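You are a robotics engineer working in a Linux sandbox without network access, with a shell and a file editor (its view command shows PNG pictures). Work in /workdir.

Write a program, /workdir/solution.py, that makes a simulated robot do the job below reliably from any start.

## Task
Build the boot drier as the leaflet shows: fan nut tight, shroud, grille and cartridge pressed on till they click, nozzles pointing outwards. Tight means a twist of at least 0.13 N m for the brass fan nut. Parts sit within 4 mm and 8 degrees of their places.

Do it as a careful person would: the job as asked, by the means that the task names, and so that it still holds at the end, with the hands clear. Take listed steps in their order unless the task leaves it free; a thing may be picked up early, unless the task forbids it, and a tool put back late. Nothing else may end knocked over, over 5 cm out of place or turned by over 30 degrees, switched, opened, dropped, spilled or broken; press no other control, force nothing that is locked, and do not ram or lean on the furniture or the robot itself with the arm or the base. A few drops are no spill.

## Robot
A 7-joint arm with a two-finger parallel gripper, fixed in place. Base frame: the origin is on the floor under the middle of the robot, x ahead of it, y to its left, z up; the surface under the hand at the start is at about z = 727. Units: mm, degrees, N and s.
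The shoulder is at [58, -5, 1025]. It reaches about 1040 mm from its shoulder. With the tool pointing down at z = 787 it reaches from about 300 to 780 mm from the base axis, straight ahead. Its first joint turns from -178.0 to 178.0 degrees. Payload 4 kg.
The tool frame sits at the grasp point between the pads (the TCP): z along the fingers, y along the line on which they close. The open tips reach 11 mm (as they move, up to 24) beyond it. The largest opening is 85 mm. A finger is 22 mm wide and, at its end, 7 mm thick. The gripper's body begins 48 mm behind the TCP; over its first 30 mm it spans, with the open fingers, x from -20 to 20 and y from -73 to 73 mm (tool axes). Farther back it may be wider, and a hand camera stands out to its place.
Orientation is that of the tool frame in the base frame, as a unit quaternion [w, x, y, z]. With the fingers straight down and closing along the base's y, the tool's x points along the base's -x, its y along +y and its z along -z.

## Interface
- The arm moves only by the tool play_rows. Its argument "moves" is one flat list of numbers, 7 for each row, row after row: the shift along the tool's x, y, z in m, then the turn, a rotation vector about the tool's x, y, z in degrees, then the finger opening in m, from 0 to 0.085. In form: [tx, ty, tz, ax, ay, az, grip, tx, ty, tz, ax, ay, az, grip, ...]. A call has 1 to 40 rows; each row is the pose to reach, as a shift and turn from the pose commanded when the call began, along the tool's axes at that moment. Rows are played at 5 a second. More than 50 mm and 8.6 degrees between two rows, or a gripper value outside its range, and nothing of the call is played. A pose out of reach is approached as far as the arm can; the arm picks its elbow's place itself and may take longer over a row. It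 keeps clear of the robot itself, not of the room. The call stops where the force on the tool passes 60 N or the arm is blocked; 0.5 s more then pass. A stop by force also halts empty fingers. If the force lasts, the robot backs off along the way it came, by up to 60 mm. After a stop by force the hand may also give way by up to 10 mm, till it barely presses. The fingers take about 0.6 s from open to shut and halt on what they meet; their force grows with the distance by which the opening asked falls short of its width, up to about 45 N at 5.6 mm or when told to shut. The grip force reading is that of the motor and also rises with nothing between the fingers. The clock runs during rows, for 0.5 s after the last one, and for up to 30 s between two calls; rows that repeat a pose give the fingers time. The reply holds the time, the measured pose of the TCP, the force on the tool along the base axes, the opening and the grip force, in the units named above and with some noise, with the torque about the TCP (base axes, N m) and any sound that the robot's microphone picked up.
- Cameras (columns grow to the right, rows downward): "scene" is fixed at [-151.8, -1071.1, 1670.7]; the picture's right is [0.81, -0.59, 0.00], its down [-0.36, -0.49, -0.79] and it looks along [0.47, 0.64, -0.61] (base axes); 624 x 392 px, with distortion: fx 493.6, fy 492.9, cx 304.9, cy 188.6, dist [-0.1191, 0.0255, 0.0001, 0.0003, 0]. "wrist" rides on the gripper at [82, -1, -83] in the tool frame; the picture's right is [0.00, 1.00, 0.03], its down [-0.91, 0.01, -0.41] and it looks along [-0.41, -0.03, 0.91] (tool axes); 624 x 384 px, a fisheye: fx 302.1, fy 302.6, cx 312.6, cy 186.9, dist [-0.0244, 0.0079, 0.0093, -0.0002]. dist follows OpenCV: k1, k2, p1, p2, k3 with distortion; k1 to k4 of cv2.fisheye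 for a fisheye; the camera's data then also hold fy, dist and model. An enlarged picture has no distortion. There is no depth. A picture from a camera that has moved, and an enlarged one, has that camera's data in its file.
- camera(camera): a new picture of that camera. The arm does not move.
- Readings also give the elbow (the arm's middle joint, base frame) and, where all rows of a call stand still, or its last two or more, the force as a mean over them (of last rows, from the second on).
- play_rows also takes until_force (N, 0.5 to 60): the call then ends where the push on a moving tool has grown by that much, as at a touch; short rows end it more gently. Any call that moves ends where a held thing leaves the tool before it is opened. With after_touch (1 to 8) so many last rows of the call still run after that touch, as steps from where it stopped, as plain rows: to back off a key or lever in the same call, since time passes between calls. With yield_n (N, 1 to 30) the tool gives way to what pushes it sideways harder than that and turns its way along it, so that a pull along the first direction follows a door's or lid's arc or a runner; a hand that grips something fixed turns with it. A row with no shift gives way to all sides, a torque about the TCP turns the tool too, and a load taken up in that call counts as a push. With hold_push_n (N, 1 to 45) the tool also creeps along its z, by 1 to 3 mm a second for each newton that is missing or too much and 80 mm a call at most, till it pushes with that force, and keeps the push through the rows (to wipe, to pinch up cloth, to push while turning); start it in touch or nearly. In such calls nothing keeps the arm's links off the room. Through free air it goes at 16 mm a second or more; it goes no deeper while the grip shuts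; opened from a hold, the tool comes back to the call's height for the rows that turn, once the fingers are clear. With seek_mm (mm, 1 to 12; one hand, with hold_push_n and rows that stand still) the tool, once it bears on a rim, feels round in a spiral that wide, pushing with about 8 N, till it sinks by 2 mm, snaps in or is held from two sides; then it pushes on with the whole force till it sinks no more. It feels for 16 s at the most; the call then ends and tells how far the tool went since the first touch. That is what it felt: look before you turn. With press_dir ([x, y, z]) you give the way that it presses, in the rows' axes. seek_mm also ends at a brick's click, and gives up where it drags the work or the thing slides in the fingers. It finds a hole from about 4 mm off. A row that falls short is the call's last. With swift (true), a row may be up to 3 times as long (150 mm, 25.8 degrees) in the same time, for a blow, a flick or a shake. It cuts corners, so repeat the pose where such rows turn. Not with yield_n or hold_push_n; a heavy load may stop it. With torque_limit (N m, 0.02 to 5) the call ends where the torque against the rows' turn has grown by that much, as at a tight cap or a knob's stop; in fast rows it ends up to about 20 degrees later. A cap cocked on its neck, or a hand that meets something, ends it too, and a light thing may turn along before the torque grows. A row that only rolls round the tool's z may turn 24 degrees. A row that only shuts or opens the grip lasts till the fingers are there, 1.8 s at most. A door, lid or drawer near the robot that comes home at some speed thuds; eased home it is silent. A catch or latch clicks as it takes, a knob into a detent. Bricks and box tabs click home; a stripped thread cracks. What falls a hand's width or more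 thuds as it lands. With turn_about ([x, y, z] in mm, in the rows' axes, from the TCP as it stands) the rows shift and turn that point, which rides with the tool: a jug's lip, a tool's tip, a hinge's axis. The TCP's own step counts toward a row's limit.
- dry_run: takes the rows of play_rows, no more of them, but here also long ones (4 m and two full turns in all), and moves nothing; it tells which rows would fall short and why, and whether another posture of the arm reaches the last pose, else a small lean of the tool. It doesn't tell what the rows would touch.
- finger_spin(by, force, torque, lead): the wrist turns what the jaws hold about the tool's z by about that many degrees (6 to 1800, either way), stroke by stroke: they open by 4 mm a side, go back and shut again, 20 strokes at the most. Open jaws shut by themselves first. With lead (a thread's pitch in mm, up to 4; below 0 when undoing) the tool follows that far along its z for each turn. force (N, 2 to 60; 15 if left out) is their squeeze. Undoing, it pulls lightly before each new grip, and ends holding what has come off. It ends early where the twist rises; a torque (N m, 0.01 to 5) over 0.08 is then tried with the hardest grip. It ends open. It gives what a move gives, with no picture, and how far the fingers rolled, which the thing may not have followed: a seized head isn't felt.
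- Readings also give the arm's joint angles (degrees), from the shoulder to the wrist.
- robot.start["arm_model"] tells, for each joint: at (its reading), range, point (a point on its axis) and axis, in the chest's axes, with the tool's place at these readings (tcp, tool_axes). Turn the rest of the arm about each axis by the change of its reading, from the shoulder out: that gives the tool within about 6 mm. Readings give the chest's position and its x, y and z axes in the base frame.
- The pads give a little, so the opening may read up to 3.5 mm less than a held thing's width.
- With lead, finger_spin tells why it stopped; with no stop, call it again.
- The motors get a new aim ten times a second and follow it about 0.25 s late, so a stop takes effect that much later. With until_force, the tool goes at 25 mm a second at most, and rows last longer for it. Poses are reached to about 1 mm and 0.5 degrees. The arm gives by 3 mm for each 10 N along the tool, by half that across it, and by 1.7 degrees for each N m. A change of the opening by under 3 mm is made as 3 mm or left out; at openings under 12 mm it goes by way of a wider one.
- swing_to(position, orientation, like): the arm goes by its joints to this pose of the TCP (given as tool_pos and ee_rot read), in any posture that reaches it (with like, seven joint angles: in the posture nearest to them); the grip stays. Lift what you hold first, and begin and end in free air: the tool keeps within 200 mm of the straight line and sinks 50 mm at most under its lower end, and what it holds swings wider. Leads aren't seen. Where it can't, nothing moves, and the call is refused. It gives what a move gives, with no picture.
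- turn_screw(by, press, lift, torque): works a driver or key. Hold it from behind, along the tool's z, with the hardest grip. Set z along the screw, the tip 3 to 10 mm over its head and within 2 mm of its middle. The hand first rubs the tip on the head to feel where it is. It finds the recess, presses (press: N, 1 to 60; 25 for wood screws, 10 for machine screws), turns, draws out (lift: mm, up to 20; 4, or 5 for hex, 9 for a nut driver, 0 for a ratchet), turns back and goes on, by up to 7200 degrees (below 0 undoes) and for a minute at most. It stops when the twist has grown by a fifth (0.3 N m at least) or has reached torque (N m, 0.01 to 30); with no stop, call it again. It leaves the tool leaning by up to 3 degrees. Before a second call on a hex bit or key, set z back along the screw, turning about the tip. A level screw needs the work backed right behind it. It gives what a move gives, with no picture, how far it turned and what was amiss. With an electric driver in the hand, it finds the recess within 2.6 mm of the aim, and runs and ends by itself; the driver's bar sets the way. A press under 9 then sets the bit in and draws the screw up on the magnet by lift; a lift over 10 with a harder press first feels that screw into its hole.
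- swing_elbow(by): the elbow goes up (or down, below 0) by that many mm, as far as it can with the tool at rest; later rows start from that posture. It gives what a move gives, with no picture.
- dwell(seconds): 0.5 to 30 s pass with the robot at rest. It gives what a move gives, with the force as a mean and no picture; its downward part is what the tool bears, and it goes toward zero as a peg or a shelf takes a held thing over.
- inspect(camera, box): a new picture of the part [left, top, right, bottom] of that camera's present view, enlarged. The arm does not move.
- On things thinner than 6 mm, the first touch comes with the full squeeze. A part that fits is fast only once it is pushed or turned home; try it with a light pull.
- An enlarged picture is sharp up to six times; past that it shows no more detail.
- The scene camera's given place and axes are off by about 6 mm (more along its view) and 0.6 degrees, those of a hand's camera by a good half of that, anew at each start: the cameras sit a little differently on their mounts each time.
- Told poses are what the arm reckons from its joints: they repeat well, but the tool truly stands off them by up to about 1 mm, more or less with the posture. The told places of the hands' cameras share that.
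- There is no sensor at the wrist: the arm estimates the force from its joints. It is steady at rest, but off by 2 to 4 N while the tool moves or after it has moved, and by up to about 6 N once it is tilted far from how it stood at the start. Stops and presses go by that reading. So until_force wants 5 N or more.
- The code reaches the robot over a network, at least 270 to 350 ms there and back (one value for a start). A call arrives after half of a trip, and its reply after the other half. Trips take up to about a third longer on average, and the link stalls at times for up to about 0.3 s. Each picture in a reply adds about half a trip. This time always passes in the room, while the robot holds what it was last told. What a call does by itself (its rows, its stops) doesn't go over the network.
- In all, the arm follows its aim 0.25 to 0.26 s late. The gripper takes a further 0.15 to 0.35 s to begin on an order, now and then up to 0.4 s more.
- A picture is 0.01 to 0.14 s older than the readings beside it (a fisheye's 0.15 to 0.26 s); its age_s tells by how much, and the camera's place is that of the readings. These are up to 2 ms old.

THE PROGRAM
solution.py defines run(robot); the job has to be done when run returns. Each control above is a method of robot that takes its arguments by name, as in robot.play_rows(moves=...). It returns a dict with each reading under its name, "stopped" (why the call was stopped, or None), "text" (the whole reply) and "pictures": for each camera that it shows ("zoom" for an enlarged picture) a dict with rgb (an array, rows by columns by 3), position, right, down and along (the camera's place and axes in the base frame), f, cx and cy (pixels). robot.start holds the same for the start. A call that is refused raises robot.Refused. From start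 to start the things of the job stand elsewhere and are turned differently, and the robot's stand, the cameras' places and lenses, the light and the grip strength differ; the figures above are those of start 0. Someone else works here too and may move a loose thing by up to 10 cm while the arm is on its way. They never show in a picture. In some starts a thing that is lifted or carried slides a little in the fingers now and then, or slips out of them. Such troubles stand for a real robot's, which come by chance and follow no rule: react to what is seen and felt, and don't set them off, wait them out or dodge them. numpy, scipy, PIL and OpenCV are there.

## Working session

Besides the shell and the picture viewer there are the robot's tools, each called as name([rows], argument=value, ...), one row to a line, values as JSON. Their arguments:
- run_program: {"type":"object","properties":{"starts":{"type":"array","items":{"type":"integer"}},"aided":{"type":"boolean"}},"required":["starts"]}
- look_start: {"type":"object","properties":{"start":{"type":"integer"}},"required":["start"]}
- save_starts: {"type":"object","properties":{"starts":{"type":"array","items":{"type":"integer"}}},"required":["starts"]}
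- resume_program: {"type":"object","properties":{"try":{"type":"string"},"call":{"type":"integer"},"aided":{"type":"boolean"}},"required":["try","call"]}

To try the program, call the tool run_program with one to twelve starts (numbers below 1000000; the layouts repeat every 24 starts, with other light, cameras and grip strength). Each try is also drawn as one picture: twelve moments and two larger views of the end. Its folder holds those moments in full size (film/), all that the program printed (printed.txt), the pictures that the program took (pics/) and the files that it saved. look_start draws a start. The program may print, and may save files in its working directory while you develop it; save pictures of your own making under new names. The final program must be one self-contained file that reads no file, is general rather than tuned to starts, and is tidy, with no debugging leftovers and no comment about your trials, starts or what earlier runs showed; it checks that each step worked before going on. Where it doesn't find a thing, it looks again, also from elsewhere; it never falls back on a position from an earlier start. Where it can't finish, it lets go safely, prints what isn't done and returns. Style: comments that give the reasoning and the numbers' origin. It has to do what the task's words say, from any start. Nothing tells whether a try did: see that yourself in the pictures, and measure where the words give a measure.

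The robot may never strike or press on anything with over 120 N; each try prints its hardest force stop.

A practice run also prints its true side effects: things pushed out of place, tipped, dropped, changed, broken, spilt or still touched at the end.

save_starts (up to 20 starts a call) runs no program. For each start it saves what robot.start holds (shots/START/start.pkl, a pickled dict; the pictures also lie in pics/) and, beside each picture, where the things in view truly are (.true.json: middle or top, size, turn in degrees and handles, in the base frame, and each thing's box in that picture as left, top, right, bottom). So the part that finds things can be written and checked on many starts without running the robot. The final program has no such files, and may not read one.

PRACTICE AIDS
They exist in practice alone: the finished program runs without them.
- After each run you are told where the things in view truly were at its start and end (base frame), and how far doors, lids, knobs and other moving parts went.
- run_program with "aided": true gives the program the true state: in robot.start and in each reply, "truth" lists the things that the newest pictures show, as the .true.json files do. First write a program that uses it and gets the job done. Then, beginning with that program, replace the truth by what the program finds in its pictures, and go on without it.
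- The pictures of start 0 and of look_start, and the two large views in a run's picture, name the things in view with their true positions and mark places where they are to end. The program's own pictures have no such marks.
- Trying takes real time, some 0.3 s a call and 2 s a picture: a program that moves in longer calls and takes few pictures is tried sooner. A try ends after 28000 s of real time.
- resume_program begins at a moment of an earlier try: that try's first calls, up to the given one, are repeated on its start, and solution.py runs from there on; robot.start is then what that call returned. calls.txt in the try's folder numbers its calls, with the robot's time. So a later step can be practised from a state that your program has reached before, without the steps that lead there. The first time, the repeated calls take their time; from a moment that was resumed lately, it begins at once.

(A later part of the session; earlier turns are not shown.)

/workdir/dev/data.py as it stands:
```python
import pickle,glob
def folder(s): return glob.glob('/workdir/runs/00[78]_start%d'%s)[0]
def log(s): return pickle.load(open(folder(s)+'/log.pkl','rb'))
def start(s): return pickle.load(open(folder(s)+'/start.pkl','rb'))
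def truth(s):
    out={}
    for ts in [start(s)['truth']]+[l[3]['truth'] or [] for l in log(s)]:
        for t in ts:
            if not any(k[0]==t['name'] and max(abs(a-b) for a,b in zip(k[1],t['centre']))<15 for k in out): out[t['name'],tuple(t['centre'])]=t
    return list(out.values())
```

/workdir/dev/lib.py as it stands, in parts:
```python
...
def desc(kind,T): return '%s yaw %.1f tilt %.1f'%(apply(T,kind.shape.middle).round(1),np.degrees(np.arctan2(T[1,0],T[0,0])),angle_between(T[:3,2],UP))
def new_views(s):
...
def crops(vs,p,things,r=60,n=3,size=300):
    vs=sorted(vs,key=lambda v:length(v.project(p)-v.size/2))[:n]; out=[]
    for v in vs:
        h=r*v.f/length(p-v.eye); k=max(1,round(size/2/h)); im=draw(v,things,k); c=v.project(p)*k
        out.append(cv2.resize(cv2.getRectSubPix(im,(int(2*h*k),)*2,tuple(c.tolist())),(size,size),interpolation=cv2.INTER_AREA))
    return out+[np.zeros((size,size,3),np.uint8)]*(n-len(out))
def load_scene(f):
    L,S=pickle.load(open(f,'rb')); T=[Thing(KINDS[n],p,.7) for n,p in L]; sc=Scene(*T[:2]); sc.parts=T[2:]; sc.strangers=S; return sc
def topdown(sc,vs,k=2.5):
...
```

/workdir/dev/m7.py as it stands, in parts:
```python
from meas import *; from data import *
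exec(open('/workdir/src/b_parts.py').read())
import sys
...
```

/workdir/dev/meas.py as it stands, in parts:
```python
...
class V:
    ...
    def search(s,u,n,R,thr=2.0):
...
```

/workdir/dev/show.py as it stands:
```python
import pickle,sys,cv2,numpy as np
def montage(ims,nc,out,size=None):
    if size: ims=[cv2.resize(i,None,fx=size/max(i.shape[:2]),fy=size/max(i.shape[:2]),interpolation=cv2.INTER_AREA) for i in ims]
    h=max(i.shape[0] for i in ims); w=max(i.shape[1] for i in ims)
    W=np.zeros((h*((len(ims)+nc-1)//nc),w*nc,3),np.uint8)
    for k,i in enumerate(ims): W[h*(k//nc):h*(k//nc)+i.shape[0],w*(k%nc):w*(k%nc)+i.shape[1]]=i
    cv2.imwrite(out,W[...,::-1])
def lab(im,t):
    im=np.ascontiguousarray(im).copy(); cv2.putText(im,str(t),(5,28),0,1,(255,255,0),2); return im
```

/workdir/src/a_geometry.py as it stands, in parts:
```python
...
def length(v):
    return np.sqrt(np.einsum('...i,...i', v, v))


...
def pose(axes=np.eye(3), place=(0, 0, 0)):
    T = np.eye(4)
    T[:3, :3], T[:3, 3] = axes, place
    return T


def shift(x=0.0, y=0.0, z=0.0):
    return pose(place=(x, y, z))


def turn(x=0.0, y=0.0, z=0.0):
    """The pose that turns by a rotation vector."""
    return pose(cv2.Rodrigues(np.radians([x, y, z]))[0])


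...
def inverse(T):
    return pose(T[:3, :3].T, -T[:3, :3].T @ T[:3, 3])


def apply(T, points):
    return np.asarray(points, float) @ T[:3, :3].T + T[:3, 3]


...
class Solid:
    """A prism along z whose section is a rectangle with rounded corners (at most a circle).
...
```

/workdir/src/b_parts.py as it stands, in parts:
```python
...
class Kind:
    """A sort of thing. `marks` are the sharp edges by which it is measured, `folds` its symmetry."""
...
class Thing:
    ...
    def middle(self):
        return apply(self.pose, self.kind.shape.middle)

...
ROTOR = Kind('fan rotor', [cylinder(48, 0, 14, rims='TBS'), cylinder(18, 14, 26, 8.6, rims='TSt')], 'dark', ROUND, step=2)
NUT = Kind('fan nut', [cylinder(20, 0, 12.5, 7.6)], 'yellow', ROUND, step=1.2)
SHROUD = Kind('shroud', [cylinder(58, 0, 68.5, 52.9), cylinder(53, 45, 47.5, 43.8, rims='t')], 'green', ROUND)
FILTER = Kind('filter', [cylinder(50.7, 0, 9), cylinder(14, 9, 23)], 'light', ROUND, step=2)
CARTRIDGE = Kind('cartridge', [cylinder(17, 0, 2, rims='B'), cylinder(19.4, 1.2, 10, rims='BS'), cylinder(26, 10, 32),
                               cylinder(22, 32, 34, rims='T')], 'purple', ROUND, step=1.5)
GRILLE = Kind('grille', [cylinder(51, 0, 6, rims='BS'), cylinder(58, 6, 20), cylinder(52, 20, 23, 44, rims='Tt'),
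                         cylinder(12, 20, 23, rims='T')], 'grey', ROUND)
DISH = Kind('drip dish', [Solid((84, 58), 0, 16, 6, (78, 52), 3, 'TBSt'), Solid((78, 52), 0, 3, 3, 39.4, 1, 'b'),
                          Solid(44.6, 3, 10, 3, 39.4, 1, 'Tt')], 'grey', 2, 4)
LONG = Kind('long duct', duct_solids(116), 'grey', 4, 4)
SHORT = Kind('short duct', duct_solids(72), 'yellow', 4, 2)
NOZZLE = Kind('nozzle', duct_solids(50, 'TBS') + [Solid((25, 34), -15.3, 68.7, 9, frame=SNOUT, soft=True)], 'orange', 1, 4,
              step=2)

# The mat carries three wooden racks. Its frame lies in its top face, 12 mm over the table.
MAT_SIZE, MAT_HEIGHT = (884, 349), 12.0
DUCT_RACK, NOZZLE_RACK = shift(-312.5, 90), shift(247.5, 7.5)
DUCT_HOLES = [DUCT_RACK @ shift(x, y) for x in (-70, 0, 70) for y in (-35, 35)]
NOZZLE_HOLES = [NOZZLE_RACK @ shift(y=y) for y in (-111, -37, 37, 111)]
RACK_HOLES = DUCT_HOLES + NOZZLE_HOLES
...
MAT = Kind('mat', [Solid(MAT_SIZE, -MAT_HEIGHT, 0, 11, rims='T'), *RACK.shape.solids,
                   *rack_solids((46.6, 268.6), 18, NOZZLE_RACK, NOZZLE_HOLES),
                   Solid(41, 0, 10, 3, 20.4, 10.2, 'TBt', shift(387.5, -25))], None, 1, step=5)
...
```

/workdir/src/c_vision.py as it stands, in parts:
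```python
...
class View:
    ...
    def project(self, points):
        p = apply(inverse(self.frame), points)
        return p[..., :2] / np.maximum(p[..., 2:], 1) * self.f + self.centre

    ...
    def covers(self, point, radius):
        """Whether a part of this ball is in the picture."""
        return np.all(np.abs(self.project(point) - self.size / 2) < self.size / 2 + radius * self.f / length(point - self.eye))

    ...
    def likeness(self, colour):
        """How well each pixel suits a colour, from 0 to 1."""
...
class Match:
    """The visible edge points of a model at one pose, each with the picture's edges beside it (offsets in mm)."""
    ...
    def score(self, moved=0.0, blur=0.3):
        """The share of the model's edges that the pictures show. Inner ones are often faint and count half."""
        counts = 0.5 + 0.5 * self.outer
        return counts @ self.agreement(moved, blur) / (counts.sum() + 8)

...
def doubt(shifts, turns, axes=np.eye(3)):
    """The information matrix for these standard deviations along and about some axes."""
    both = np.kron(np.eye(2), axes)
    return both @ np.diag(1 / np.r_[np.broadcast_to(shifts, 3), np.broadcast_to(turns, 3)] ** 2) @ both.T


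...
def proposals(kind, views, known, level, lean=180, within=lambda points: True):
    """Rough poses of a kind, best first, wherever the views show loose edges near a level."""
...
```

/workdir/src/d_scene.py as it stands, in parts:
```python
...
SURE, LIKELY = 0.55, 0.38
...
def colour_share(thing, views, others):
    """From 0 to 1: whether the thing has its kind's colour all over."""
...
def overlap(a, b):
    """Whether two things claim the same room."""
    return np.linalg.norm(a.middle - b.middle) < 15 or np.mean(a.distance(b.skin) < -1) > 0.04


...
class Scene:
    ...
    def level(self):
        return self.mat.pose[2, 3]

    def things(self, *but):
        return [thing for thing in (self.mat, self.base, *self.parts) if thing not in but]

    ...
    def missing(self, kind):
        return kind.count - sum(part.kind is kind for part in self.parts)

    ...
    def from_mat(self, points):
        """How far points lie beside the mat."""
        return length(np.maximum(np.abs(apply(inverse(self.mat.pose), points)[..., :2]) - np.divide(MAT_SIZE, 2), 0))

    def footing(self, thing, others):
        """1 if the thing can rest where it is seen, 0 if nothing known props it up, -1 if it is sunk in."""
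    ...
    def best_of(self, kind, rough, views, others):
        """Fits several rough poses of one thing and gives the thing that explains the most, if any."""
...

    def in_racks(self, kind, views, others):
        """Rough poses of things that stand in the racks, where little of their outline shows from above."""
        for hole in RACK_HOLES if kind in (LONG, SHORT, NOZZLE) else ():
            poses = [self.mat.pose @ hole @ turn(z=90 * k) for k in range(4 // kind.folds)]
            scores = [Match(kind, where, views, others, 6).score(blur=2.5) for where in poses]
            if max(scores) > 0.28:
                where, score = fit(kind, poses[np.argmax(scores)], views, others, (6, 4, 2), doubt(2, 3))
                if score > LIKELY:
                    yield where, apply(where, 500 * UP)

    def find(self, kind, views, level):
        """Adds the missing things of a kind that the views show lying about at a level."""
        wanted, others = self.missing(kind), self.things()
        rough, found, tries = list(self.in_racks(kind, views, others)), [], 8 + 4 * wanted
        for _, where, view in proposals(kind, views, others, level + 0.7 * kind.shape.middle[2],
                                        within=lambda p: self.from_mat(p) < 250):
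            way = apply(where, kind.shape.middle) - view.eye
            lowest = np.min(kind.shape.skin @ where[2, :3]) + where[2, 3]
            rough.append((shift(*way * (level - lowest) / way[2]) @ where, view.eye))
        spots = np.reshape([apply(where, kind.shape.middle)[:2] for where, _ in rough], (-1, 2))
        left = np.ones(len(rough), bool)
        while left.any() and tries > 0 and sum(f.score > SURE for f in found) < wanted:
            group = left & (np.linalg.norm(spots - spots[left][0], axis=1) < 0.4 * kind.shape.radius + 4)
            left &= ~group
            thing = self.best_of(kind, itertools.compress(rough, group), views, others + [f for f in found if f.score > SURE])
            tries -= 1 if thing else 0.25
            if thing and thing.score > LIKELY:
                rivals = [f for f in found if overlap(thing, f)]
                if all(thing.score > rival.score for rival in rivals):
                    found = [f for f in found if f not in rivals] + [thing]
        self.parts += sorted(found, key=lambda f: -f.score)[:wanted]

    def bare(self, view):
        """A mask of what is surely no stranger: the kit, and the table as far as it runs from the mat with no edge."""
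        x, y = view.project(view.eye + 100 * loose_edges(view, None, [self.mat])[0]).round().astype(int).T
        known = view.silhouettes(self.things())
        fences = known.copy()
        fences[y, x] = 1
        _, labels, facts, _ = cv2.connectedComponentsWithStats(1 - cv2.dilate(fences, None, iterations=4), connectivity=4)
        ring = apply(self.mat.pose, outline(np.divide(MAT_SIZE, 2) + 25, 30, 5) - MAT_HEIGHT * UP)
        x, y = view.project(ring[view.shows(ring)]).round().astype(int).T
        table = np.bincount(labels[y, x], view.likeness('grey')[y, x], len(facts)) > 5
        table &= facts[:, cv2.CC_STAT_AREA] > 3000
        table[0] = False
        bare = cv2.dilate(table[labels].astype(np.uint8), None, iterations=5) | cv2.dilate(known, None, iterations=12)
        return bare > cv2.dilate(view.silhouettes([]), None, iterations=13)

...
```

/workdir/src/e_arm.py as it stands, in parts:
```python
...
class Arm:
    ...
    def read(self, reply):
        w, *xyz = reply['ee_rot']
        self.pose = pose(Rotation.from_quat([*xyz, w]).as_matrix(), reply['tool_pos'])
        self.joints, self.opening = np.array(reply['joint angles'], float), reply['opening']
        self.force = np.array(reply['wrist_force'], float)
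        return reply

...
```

View /tmp/a.png

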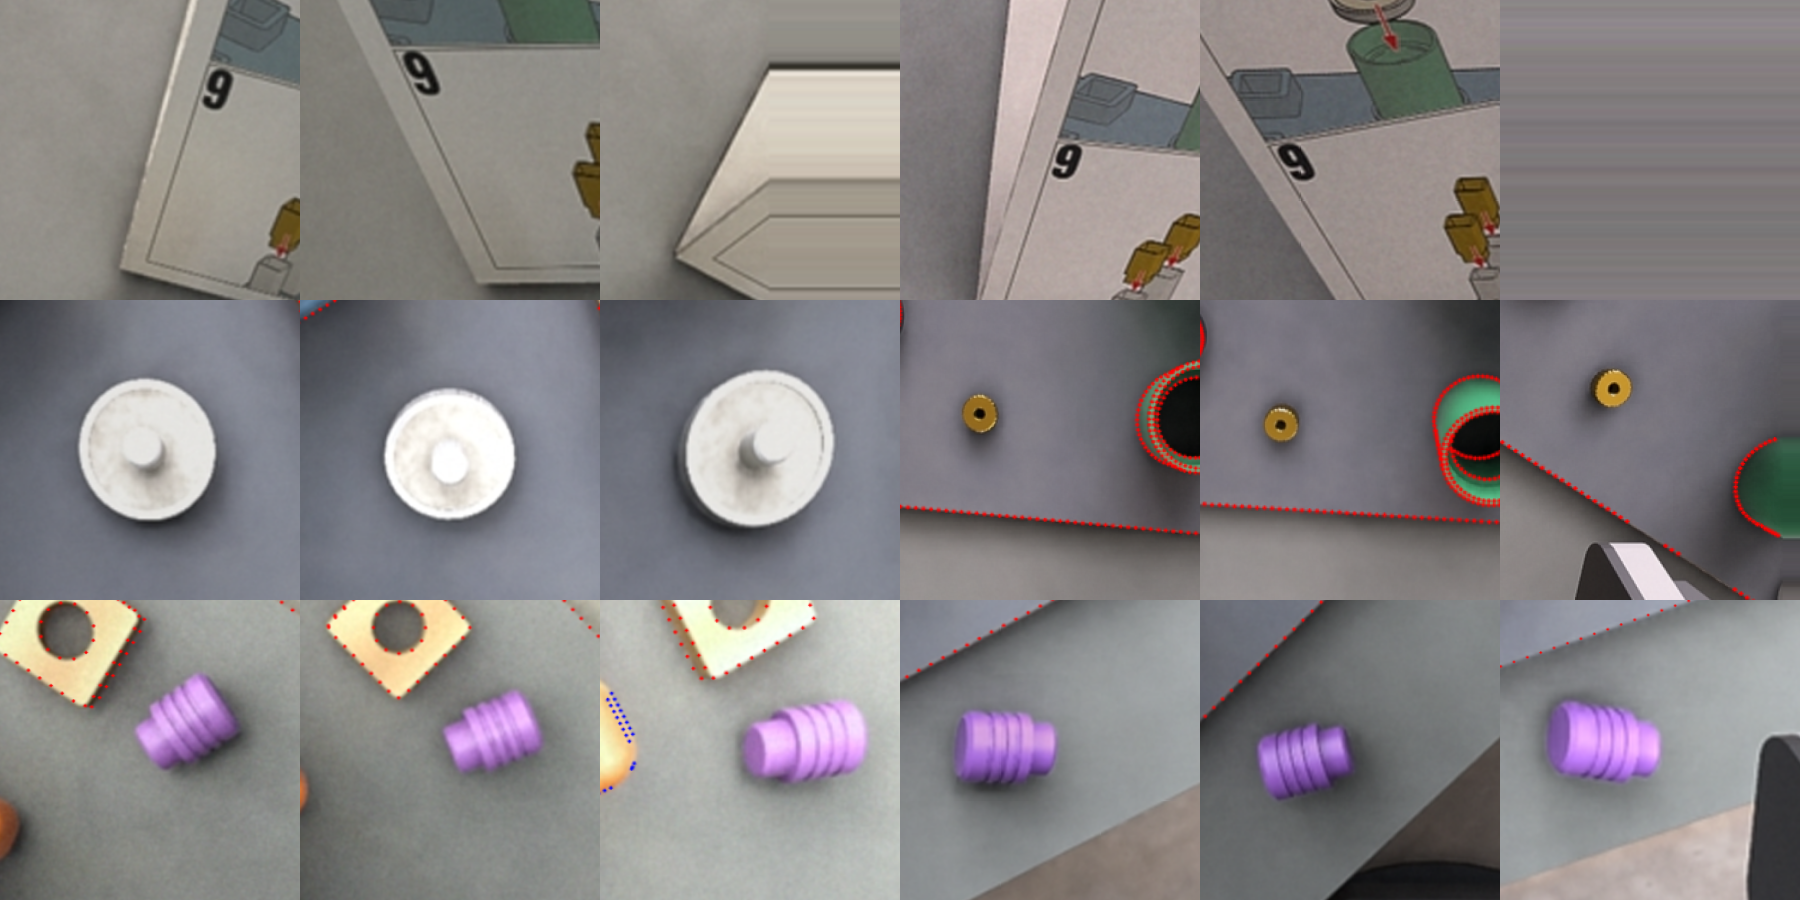

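```bash
cd /workdir/dev && export OMP_NUM_THREADS=1 && sed -i 's/+ 25, 30, 5) - MAT_HEIGHT/+ 25, 30, 5)[0] - MAT_HEIGHT/' ../src/d_scene.py && python t3.py 24 25 27 31 34 46 2>&1 | tail -20 && python - <<'E'
from lib import *
montage([topdown(load_scene('scene%d.pkl'%s),new_views(s)[0]['survey']) for s in (24,25,27,31,34,46)],2,'/tmp/a.png')
E
```

```text
24 45s+0 shr 0.64/0.00 duc 0.70/0.00 noz 0.40/0.12 car 0.41/0.00 nut 0.63/0.00 gri 0.85/0.00 dis 0.73/0.00 duc 0.66/0.00 fil 0.71/0.00 rot 0.51/0.23
   WRONG nozzle 0.40 [ 537.1 -494.5  778.9] yaw 0.1 tilt 89.2 [519.0, -508.0, 756.0] 90
25 41s+0 shr 0.71/0.00 duc 0.64/0.00 noz 0.57/0.19 car 0.58/0.00 nut 0.69/0.00 gri 0.79/0.00 dis 0.71/0.00 duc 0.70/0.00 fil 0.67/0.00 rot 0.60/0.00
   MISSING nozzle
   odd grille 0.79 [ 790.4 -334.6  754.4] yaw 157.6 tilt 18.6
27 44s+0 shr 0.66/0.00 duc 0.51/0.11 noz 0.57/0.10 car 0.41/0.00 nut 0.64/0.00 gri 0.61/0.00 dis 0.75/0.00 duc 0.64/0.30 fil 0.67/0.00 rot 0.56/0.00
   MISSING nozzle
31 31s+0 shr 0.75/0.00 duc 0.60/0.00 noz 0.56/0.00 car 0.54/0.00 nut 0.76/0.00 gri 0.81/0.00 dis 0.75/0.00 duc 0.69/0.32 fil 0.73/0.00 rot 0.64/0.00
34 44s+0 shr 0.70/0.00 duc 0.65/0.00 noz 0.61/0.13 car 0.58/0.00 nut 1.00/0.34 gri 0.76/0.00 dis 0.67/0.00 duc 0.78/0.00 fil 0.74/0.00 rot 0.59/0.00
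   MISSING nozzle
   MISSING fan nut
46 39s+0 shr 0.66/0.00 duc 0.62/0.00 noz 0.48/0.14 car 0.53/0.00 nut 0.64/0.00 gri 0.75/0.00 dis 0.70/0.00 duc 0.66/0.00 fil 0.74/0.00 rot 0.60/0.00
   MISSING nozzle
```

View /tmp/a.png

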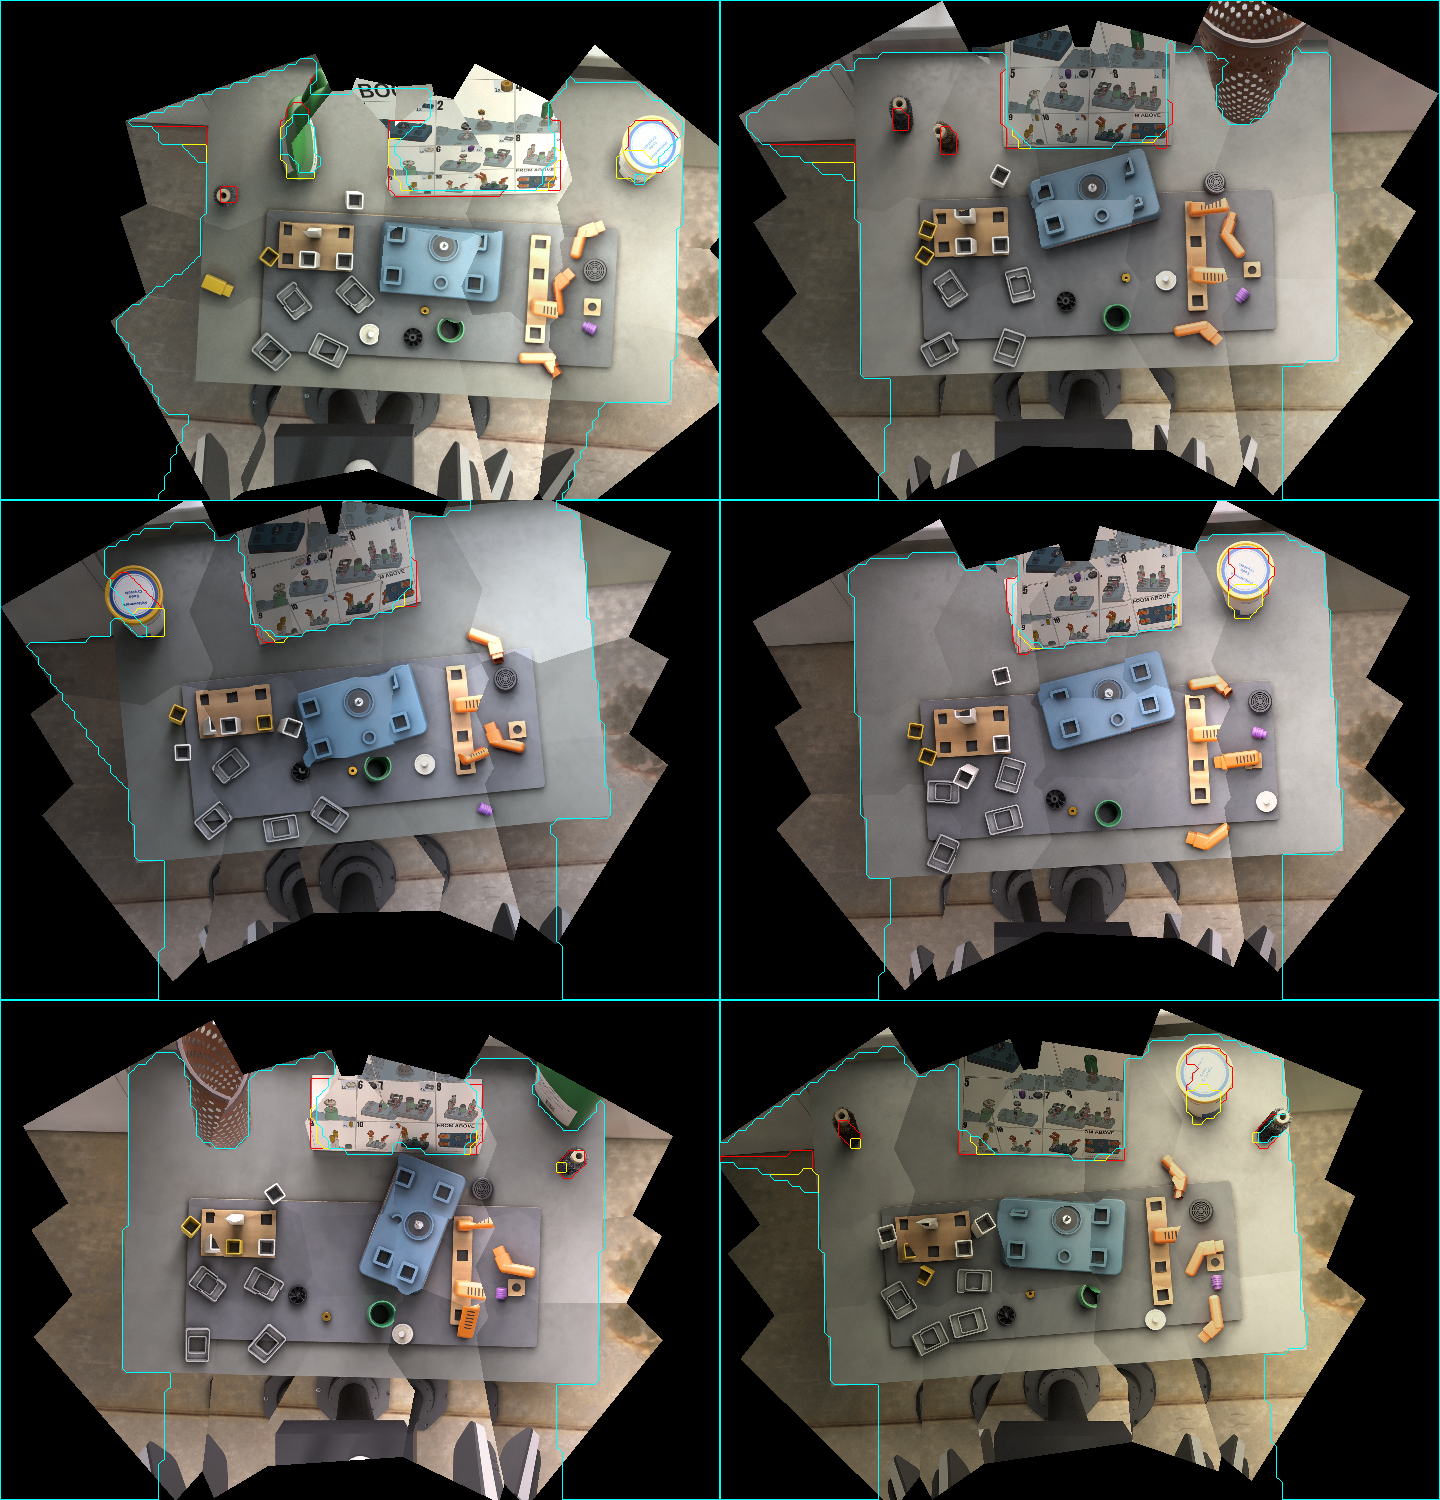

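```bash
cd /workdir/dev && export OMP_NUM_THREADS=1 && cat > t4.py <<'E'
from lib import *
ims=[]
for s,h in ((25,3),(34,3),(46,2)):
    vs,sc,tr,_=new_views(s); sv=vs['survey']; sc=load_scene('scene%d.pkl'%s)
    T=sc.mat.pose@NOZZLE_HOLES[h]; o=sc.things()[:2]
    T2,x=fit(NOZZLE,T,sv,o,(6,4,2),doubt(2,3)); th=Thing(NOZZLE,T2)
    print(s,desc(NOZZLE,T2),x,colour_share(th,sv,o),sc.footing(th,o),[round(float(Match(NOZZLE,T2,[v],o,2).score()),2) for v in sv if v.covers(th.middle,0)])
    b=sc.best_of(NOZZLE,[(T2,apply(T2,500*UP))],sv,o); print(b and (b.score,desc(NOZZLE,b.pose)))
    ims+=crops(sv,th.middle,o+[th],70,4,400)
vs,sc,tr,_=new_views(34); sv=vs['survey']; sc=load_scene('scene34.pkl')
P=proposals(NUT,sv,sc.things(),sc.level+4,within=lambda p:length(p-apply(sc.mat.pose,(-60,-130,0)))<80); print([(round(float(p[0]),2),desc(NUT,p[1])) for p in P[:3]])
v=min(sv,key=lambda v:length(v.project(apply(sc.mat.pose,(-60,-130,0)))-312))
ims+=[cv2.resize(i,(400,400)) for i in (v.rgb,*[np.dstack([(v.likeness(c)*255).astype(np.uint8)]*3) for c in ('yellow','orange')])]
montage(ims,4,'/tmp/b.png')
E
python t4.py
```

```text
25 [ 717.6 -308.6  797.5] yaw -86.1 tilt 4.8 0.23884668513355367 1.0 1 [0.08, 0.31, 0.28, 0.24]
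None
34 [ 681.7 -278.9  800.3] yaw -90.3 tilt 4.5 0.23489402221830638 1.0 1 [0.12, 0.32, 0.37, 0.12]
None
46 [ 662.8 -216.6  791.5] yaw -85.8 tilt 2.9 0.5505291585007052 1.0 1 [0.54, 0.48, 0.49, 0.51]
None
[(0.5, '[459.7  85.3 754.5] yaw -87.5 tilt 172.6'), (0.48, '[460.6  85.3 754.4] yaw 92.5 tilt 7.4'), (0.46, '[459.7  85.3 754.5] yaw 71.5 tilt 158.0')]
```

```bash
cd /workdir/dev && export OMP_NUM_THREADS=1 && cat > t4.py <<'E'
from lib import *
H=Kind('h',[Solid(26.2,-.1,0,1,rims='T')],'wood',4,step=1.5)
R=Kind('r',[Solid((46.6,268.6),-.1,0,3,rims='T')],'wood',4)
for s in (24,25,27,31,34,46):
    vs,sc,tr,_=new_views(s); sv=vs['survey']; sc=load_scene('scene%d.pkl'%s); o=[]
    for h,z in [(h,18) for h in NOZZLE_HOLES]+[(h,14) for h in DUCT_HOLES[::5]]:
        T,x=fit(H,sc.mat.pose@h@shift(z=z),sv,sc.parts,(12,8,4,2),doubt((10,10,2),(.05,.05,1)))
        o.append('%s %.1f'%((inverse(sc.mat.pose)@T)[:3,3].round(1),x))
    print(s,*o)
    print('   truth',[apply(inverse(sc.mat.pose),a['centre']).round(0) for a in tr if a['name']=='orange nozzle' and a['tilt']<8])
vs,sc,tr,_=new_views(34); sv=vs['survey']; sc=load_scene('scene34.pkl')
T,x=fit(NUT,shift(460,85.3,sc.level),sv,sc.things(),(5,3,2),doubt(5,1)); print(desc(NUT,T),x,colour_share(Thing(NUT,T),sv,()))
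for v in sv:
    if v.covers(T[:3,3],0):
        x,y=v.project(apply(T,(7,0,12))).round().astype(int); print(v.rgb[y,x],v.white,v.likeness('yellow')[y,x],Match(NUT,T,[v],(),2).score())
E
python t4.py
```

```text
24 [247.4 -99.9  18.1] 0.5 [237.1 -27.   18.3] 0.3 [247.5  50.   18.1] 0.4 [247.5 125.   18.2] 0.5 [-382.2   55.1   13.9] 0.5 [-242.4  125.1   14.2] 0.5
   truth [array([273., -24.,  51.])]
25 [ 247.6 -100.    17.7] 0.6 [245.9 -27.   16.8] 0.5 [247.5  50.2  17.7] 0.5 [246.2 122.4  18.6] 0.2 [-382.8   55.    14.1] 0.6 [-242.7  125.1   14.1] 0.5
   truth [array([270., 124.,  51.]), array([270., -26.,  51.])]
27 [ 247.4 -110.    17.4] 0.4 [247.5 -24.7  17.6] 0.5 [252.7  47.4  20.1] 0.2 [247.2 125.7  16.8] 0.4 [-382.    44.8   14. ] 0.3 [-242.7  125.    13.7] 0.5
   truth [array([271.,  50.,  51.]), array([266., -82.,  51.])]
31 [247.3 -99.7  18.1] 0.5 [247.4 -24.8  18.1] 0.5 [245.5  47.6  19.5] 0.5 [247.4 125.2  17.9] 0.5 [-382.1   55.    14.7] 0.5 [-242.3  124.9   14.5] 0.5
   truth [array([271.,  51.,  50.])]
34 [247.4 -99.8  17.8] 0.5 [245.9 -27.1  17.1] 0.5 [247.6  50.   17.8] 0.5 [250.8 112.8  18. ] 0.2 [-381.9   55.2   12.8] 0.3 [-242.6  125.2   14.2] 0.6
   truth [array([272., 126.,  51.]), array([272., -24.,  51.]), array([ 262., -112.,   51.])]
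46 [247.3 -99.6  18.4] 0.6 [247.3 -24.6  18.3] 0.5 [245.6  48.4  18.5] 0.3 [247.2 125.3  18.5] 0.5 [-378.1   55.7   11.7] 0.3 [-242.2  124.9   14.7] 0.5
   truth [array([272.,  50.,  50.])]
[459.1  84.4 756.8] yaw -0.0 tilt 1.0 0.6333155607098665 1.0Traceback (most recent call last):
  File "/workdir/dev/t4.py", line 15, in <module>
    x,y=v.project(apply(T,(7,0,12))).round().astype(int); print(v.rgb[y,x],v.white,v.likeness('yellow')[y,x],Match(NUT,T,[v],(),2).score())
                                                                ~~~~~^^^^^
IndexError: index 624 is out of bounds for axis 1 with size 624
```

```bash
cd /workdir && export OMP_NUM_THREADS=1 && python - <<'E'
p='src/b_parts.py'; s=open(p).read()
s=s.replace("shift(247.5, 7.5)","shift(247.5, 12.5)").replace("(-111, -37, 37, 111)","(-112.5, -37.5, 37.5, 112.5)").replace("(46.6, 268.6)","(46.6, 271.6)")
open(p,'w').write(s)
p='src/d_scene.py'; s=open(p).read()
a=s.index("    def in_racks("); b=s.index("    def bare(")
s=s[:a]+'''    def in_racks(self, kind, views, others):
        """The things that stand in the racks, where too little of their outline shows for a search."""
        for hole in RACK_HOLES if kind in PEGS else ():
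            poses = [self.mat.pose @ hole @ turn(z=90 * k) for k in range(4 // kind.folds)]
            scores = [Match(kind, where, views, others, 6).score(blur=2.5) for where in poses]
            if max(scores) > 0.3:
                thing = Thing(kind, *fit(kind, poses[np.argmax(scores)], views, others, (6, 4, 2), doubt(2, 3)))
                thing.score *= colour_share(thing, views, others)
                if thing.score > LIKELY and not any(overlap(thing, part) for part in self.parts):
                    yield thing

    def find(self, kind, views, level):
        """Adds the missing things of a kind that the views show lying about at a level."""
        wanted, others = self.missing(kind), self.things()
        rough, found, tries = [], list(self.in_racks(kind, views, others)), 8 + 4 * wanted
        for _, where, view in proposals(kind, views, others, level + 0.7 * kind.shape.middle[2],
                                        within=lambda p: self.from_mat(p) < 250):
            way = apply(where, kind.shape.middle) - view.eye
            lowest = np.min(kind.shape.skin @ where[2, :3]) + where[2, 3]
            rough.append((shift(*way * (level - lowest) / way[2]) @ where, view.eye))
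        spots = np.reshape([apply(where, kind.shape.middle)[:2] for where, _ in rough], (-1, 2))
        left = np.ones(len(rough), bool)
        while left.any() and tries > 0 and sum(f.score > SURE for f in found) < wanted:
            group = left & (np.linalg.norm(spots - spots[left][0], axis=1) < 0.4 * kind.shape.radius + 4)
            left &= ~group
            thing = self.best_of(kind, itertools.compress(rough, group), views, others + [f for f in found if f.score > SURE])
            tries -= 1 if thing else 0.25
            if thing and thing.score > LIKELY:
                rivals = [f for f in found if overlap(thing, f)]
                if all(thing.score > rival.score for rival in rivals):
                    found = [f for f in found if f not in rivals] + [thing]
        self.parts += sorted(found, key=lambda f: -f.score)[:wanted]

'''+s[b:]
open(p,'w').write(s)
p='src/b_parts.py'; s=open(p).read()
s=s.replace("""              step=2)


# The mat""","""              step=2)
PEGS = (LONG, SHORT, NOZZLE)  # these have the square spigot
# In the order of search: once the boldly coloured parts are known, their edges mislead no more.
PARTS = (SHROUD, SHORT, NOZZLE, CARTRIDGE, NUT, GRILLE, DISH, LONG, FILTER, ROTOR)


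# The mat""")
open(p,'w').write(s)
E
cd dev; python t3.py 24 25 27 31 34 46 2>&1 | tail -20; (python t3.py $(seq 124 147) > t3_old.txt 2>&1 &)
```

```text
24 43s+0 shr 0.64/0.00 duc 0.70/0.00 noz 0.40/0.07 car 0.40/0.00 nut 0.65/0.00 gri 0.85/0.00 dis 0.73/0.00 duc 0.66/0.00 fil 0.71/0.00 rot 0.51/0.26
   WRONG nozzle 0.40 [ 537.  -494.4  778.8] yaw 4.8 tilt 89.3 [519.0, -508.0, 756.0] 90
25 47s+0 shr 0.71/0.00 duc 0.64/0.00 noz 0.52/0.19 car 0.58/0.00 nut 0.69/0.00 gri 0.52/0.35 dis 0.71/0.00 duc 0.70/0.00 fil 0.67/0.00 rot 0.60/0.00
   odd grille 0.52 [972.1 -47.6 764.2] yaw 170.5 tilt 113.8
27 33s+0 shr 0.66/0.00 duc 0.50/0.08 noz 0.57/0.00 car 0.41/0.00 nut 0.64/0.00 gri 0.61/0.00 dis 0.75/0.00 duc 0.64/0.26 fil 0.67/0.00 rot 0.59/0.00
31 30s+0 shr 0.75/0.00 duc 0.61/0.00 noz 0.56/0.00 car 0.54/0.00 nut 0.75/0.00 gri 0.81/0.00 dis 0.75/0.00 duc 0.69/0.33 fil 0.73/0.00 rot 0.64/0.00
34 34s+0 shr 0.70/0.00 duc 0.65/0.00 noz 0.61/0.00 car 0.57/0.00 nut 0.67/0.38 gri 0.76/0.00 dis 0.70/0.00 duc 0.78/0.00 fil 0.73/0.00 rot 0.59/0.00
46 40s+0 shr 0.66/0.00 duc 0.62/0.00 noz 0.48/0.12 car 0.52/0.00 nut 0.64/0.00 gri 0.75/0.00 dis 0.70/0.00 duc 0.66/0.00 fil 0.74/0.00 rot 0.60/0.00
```

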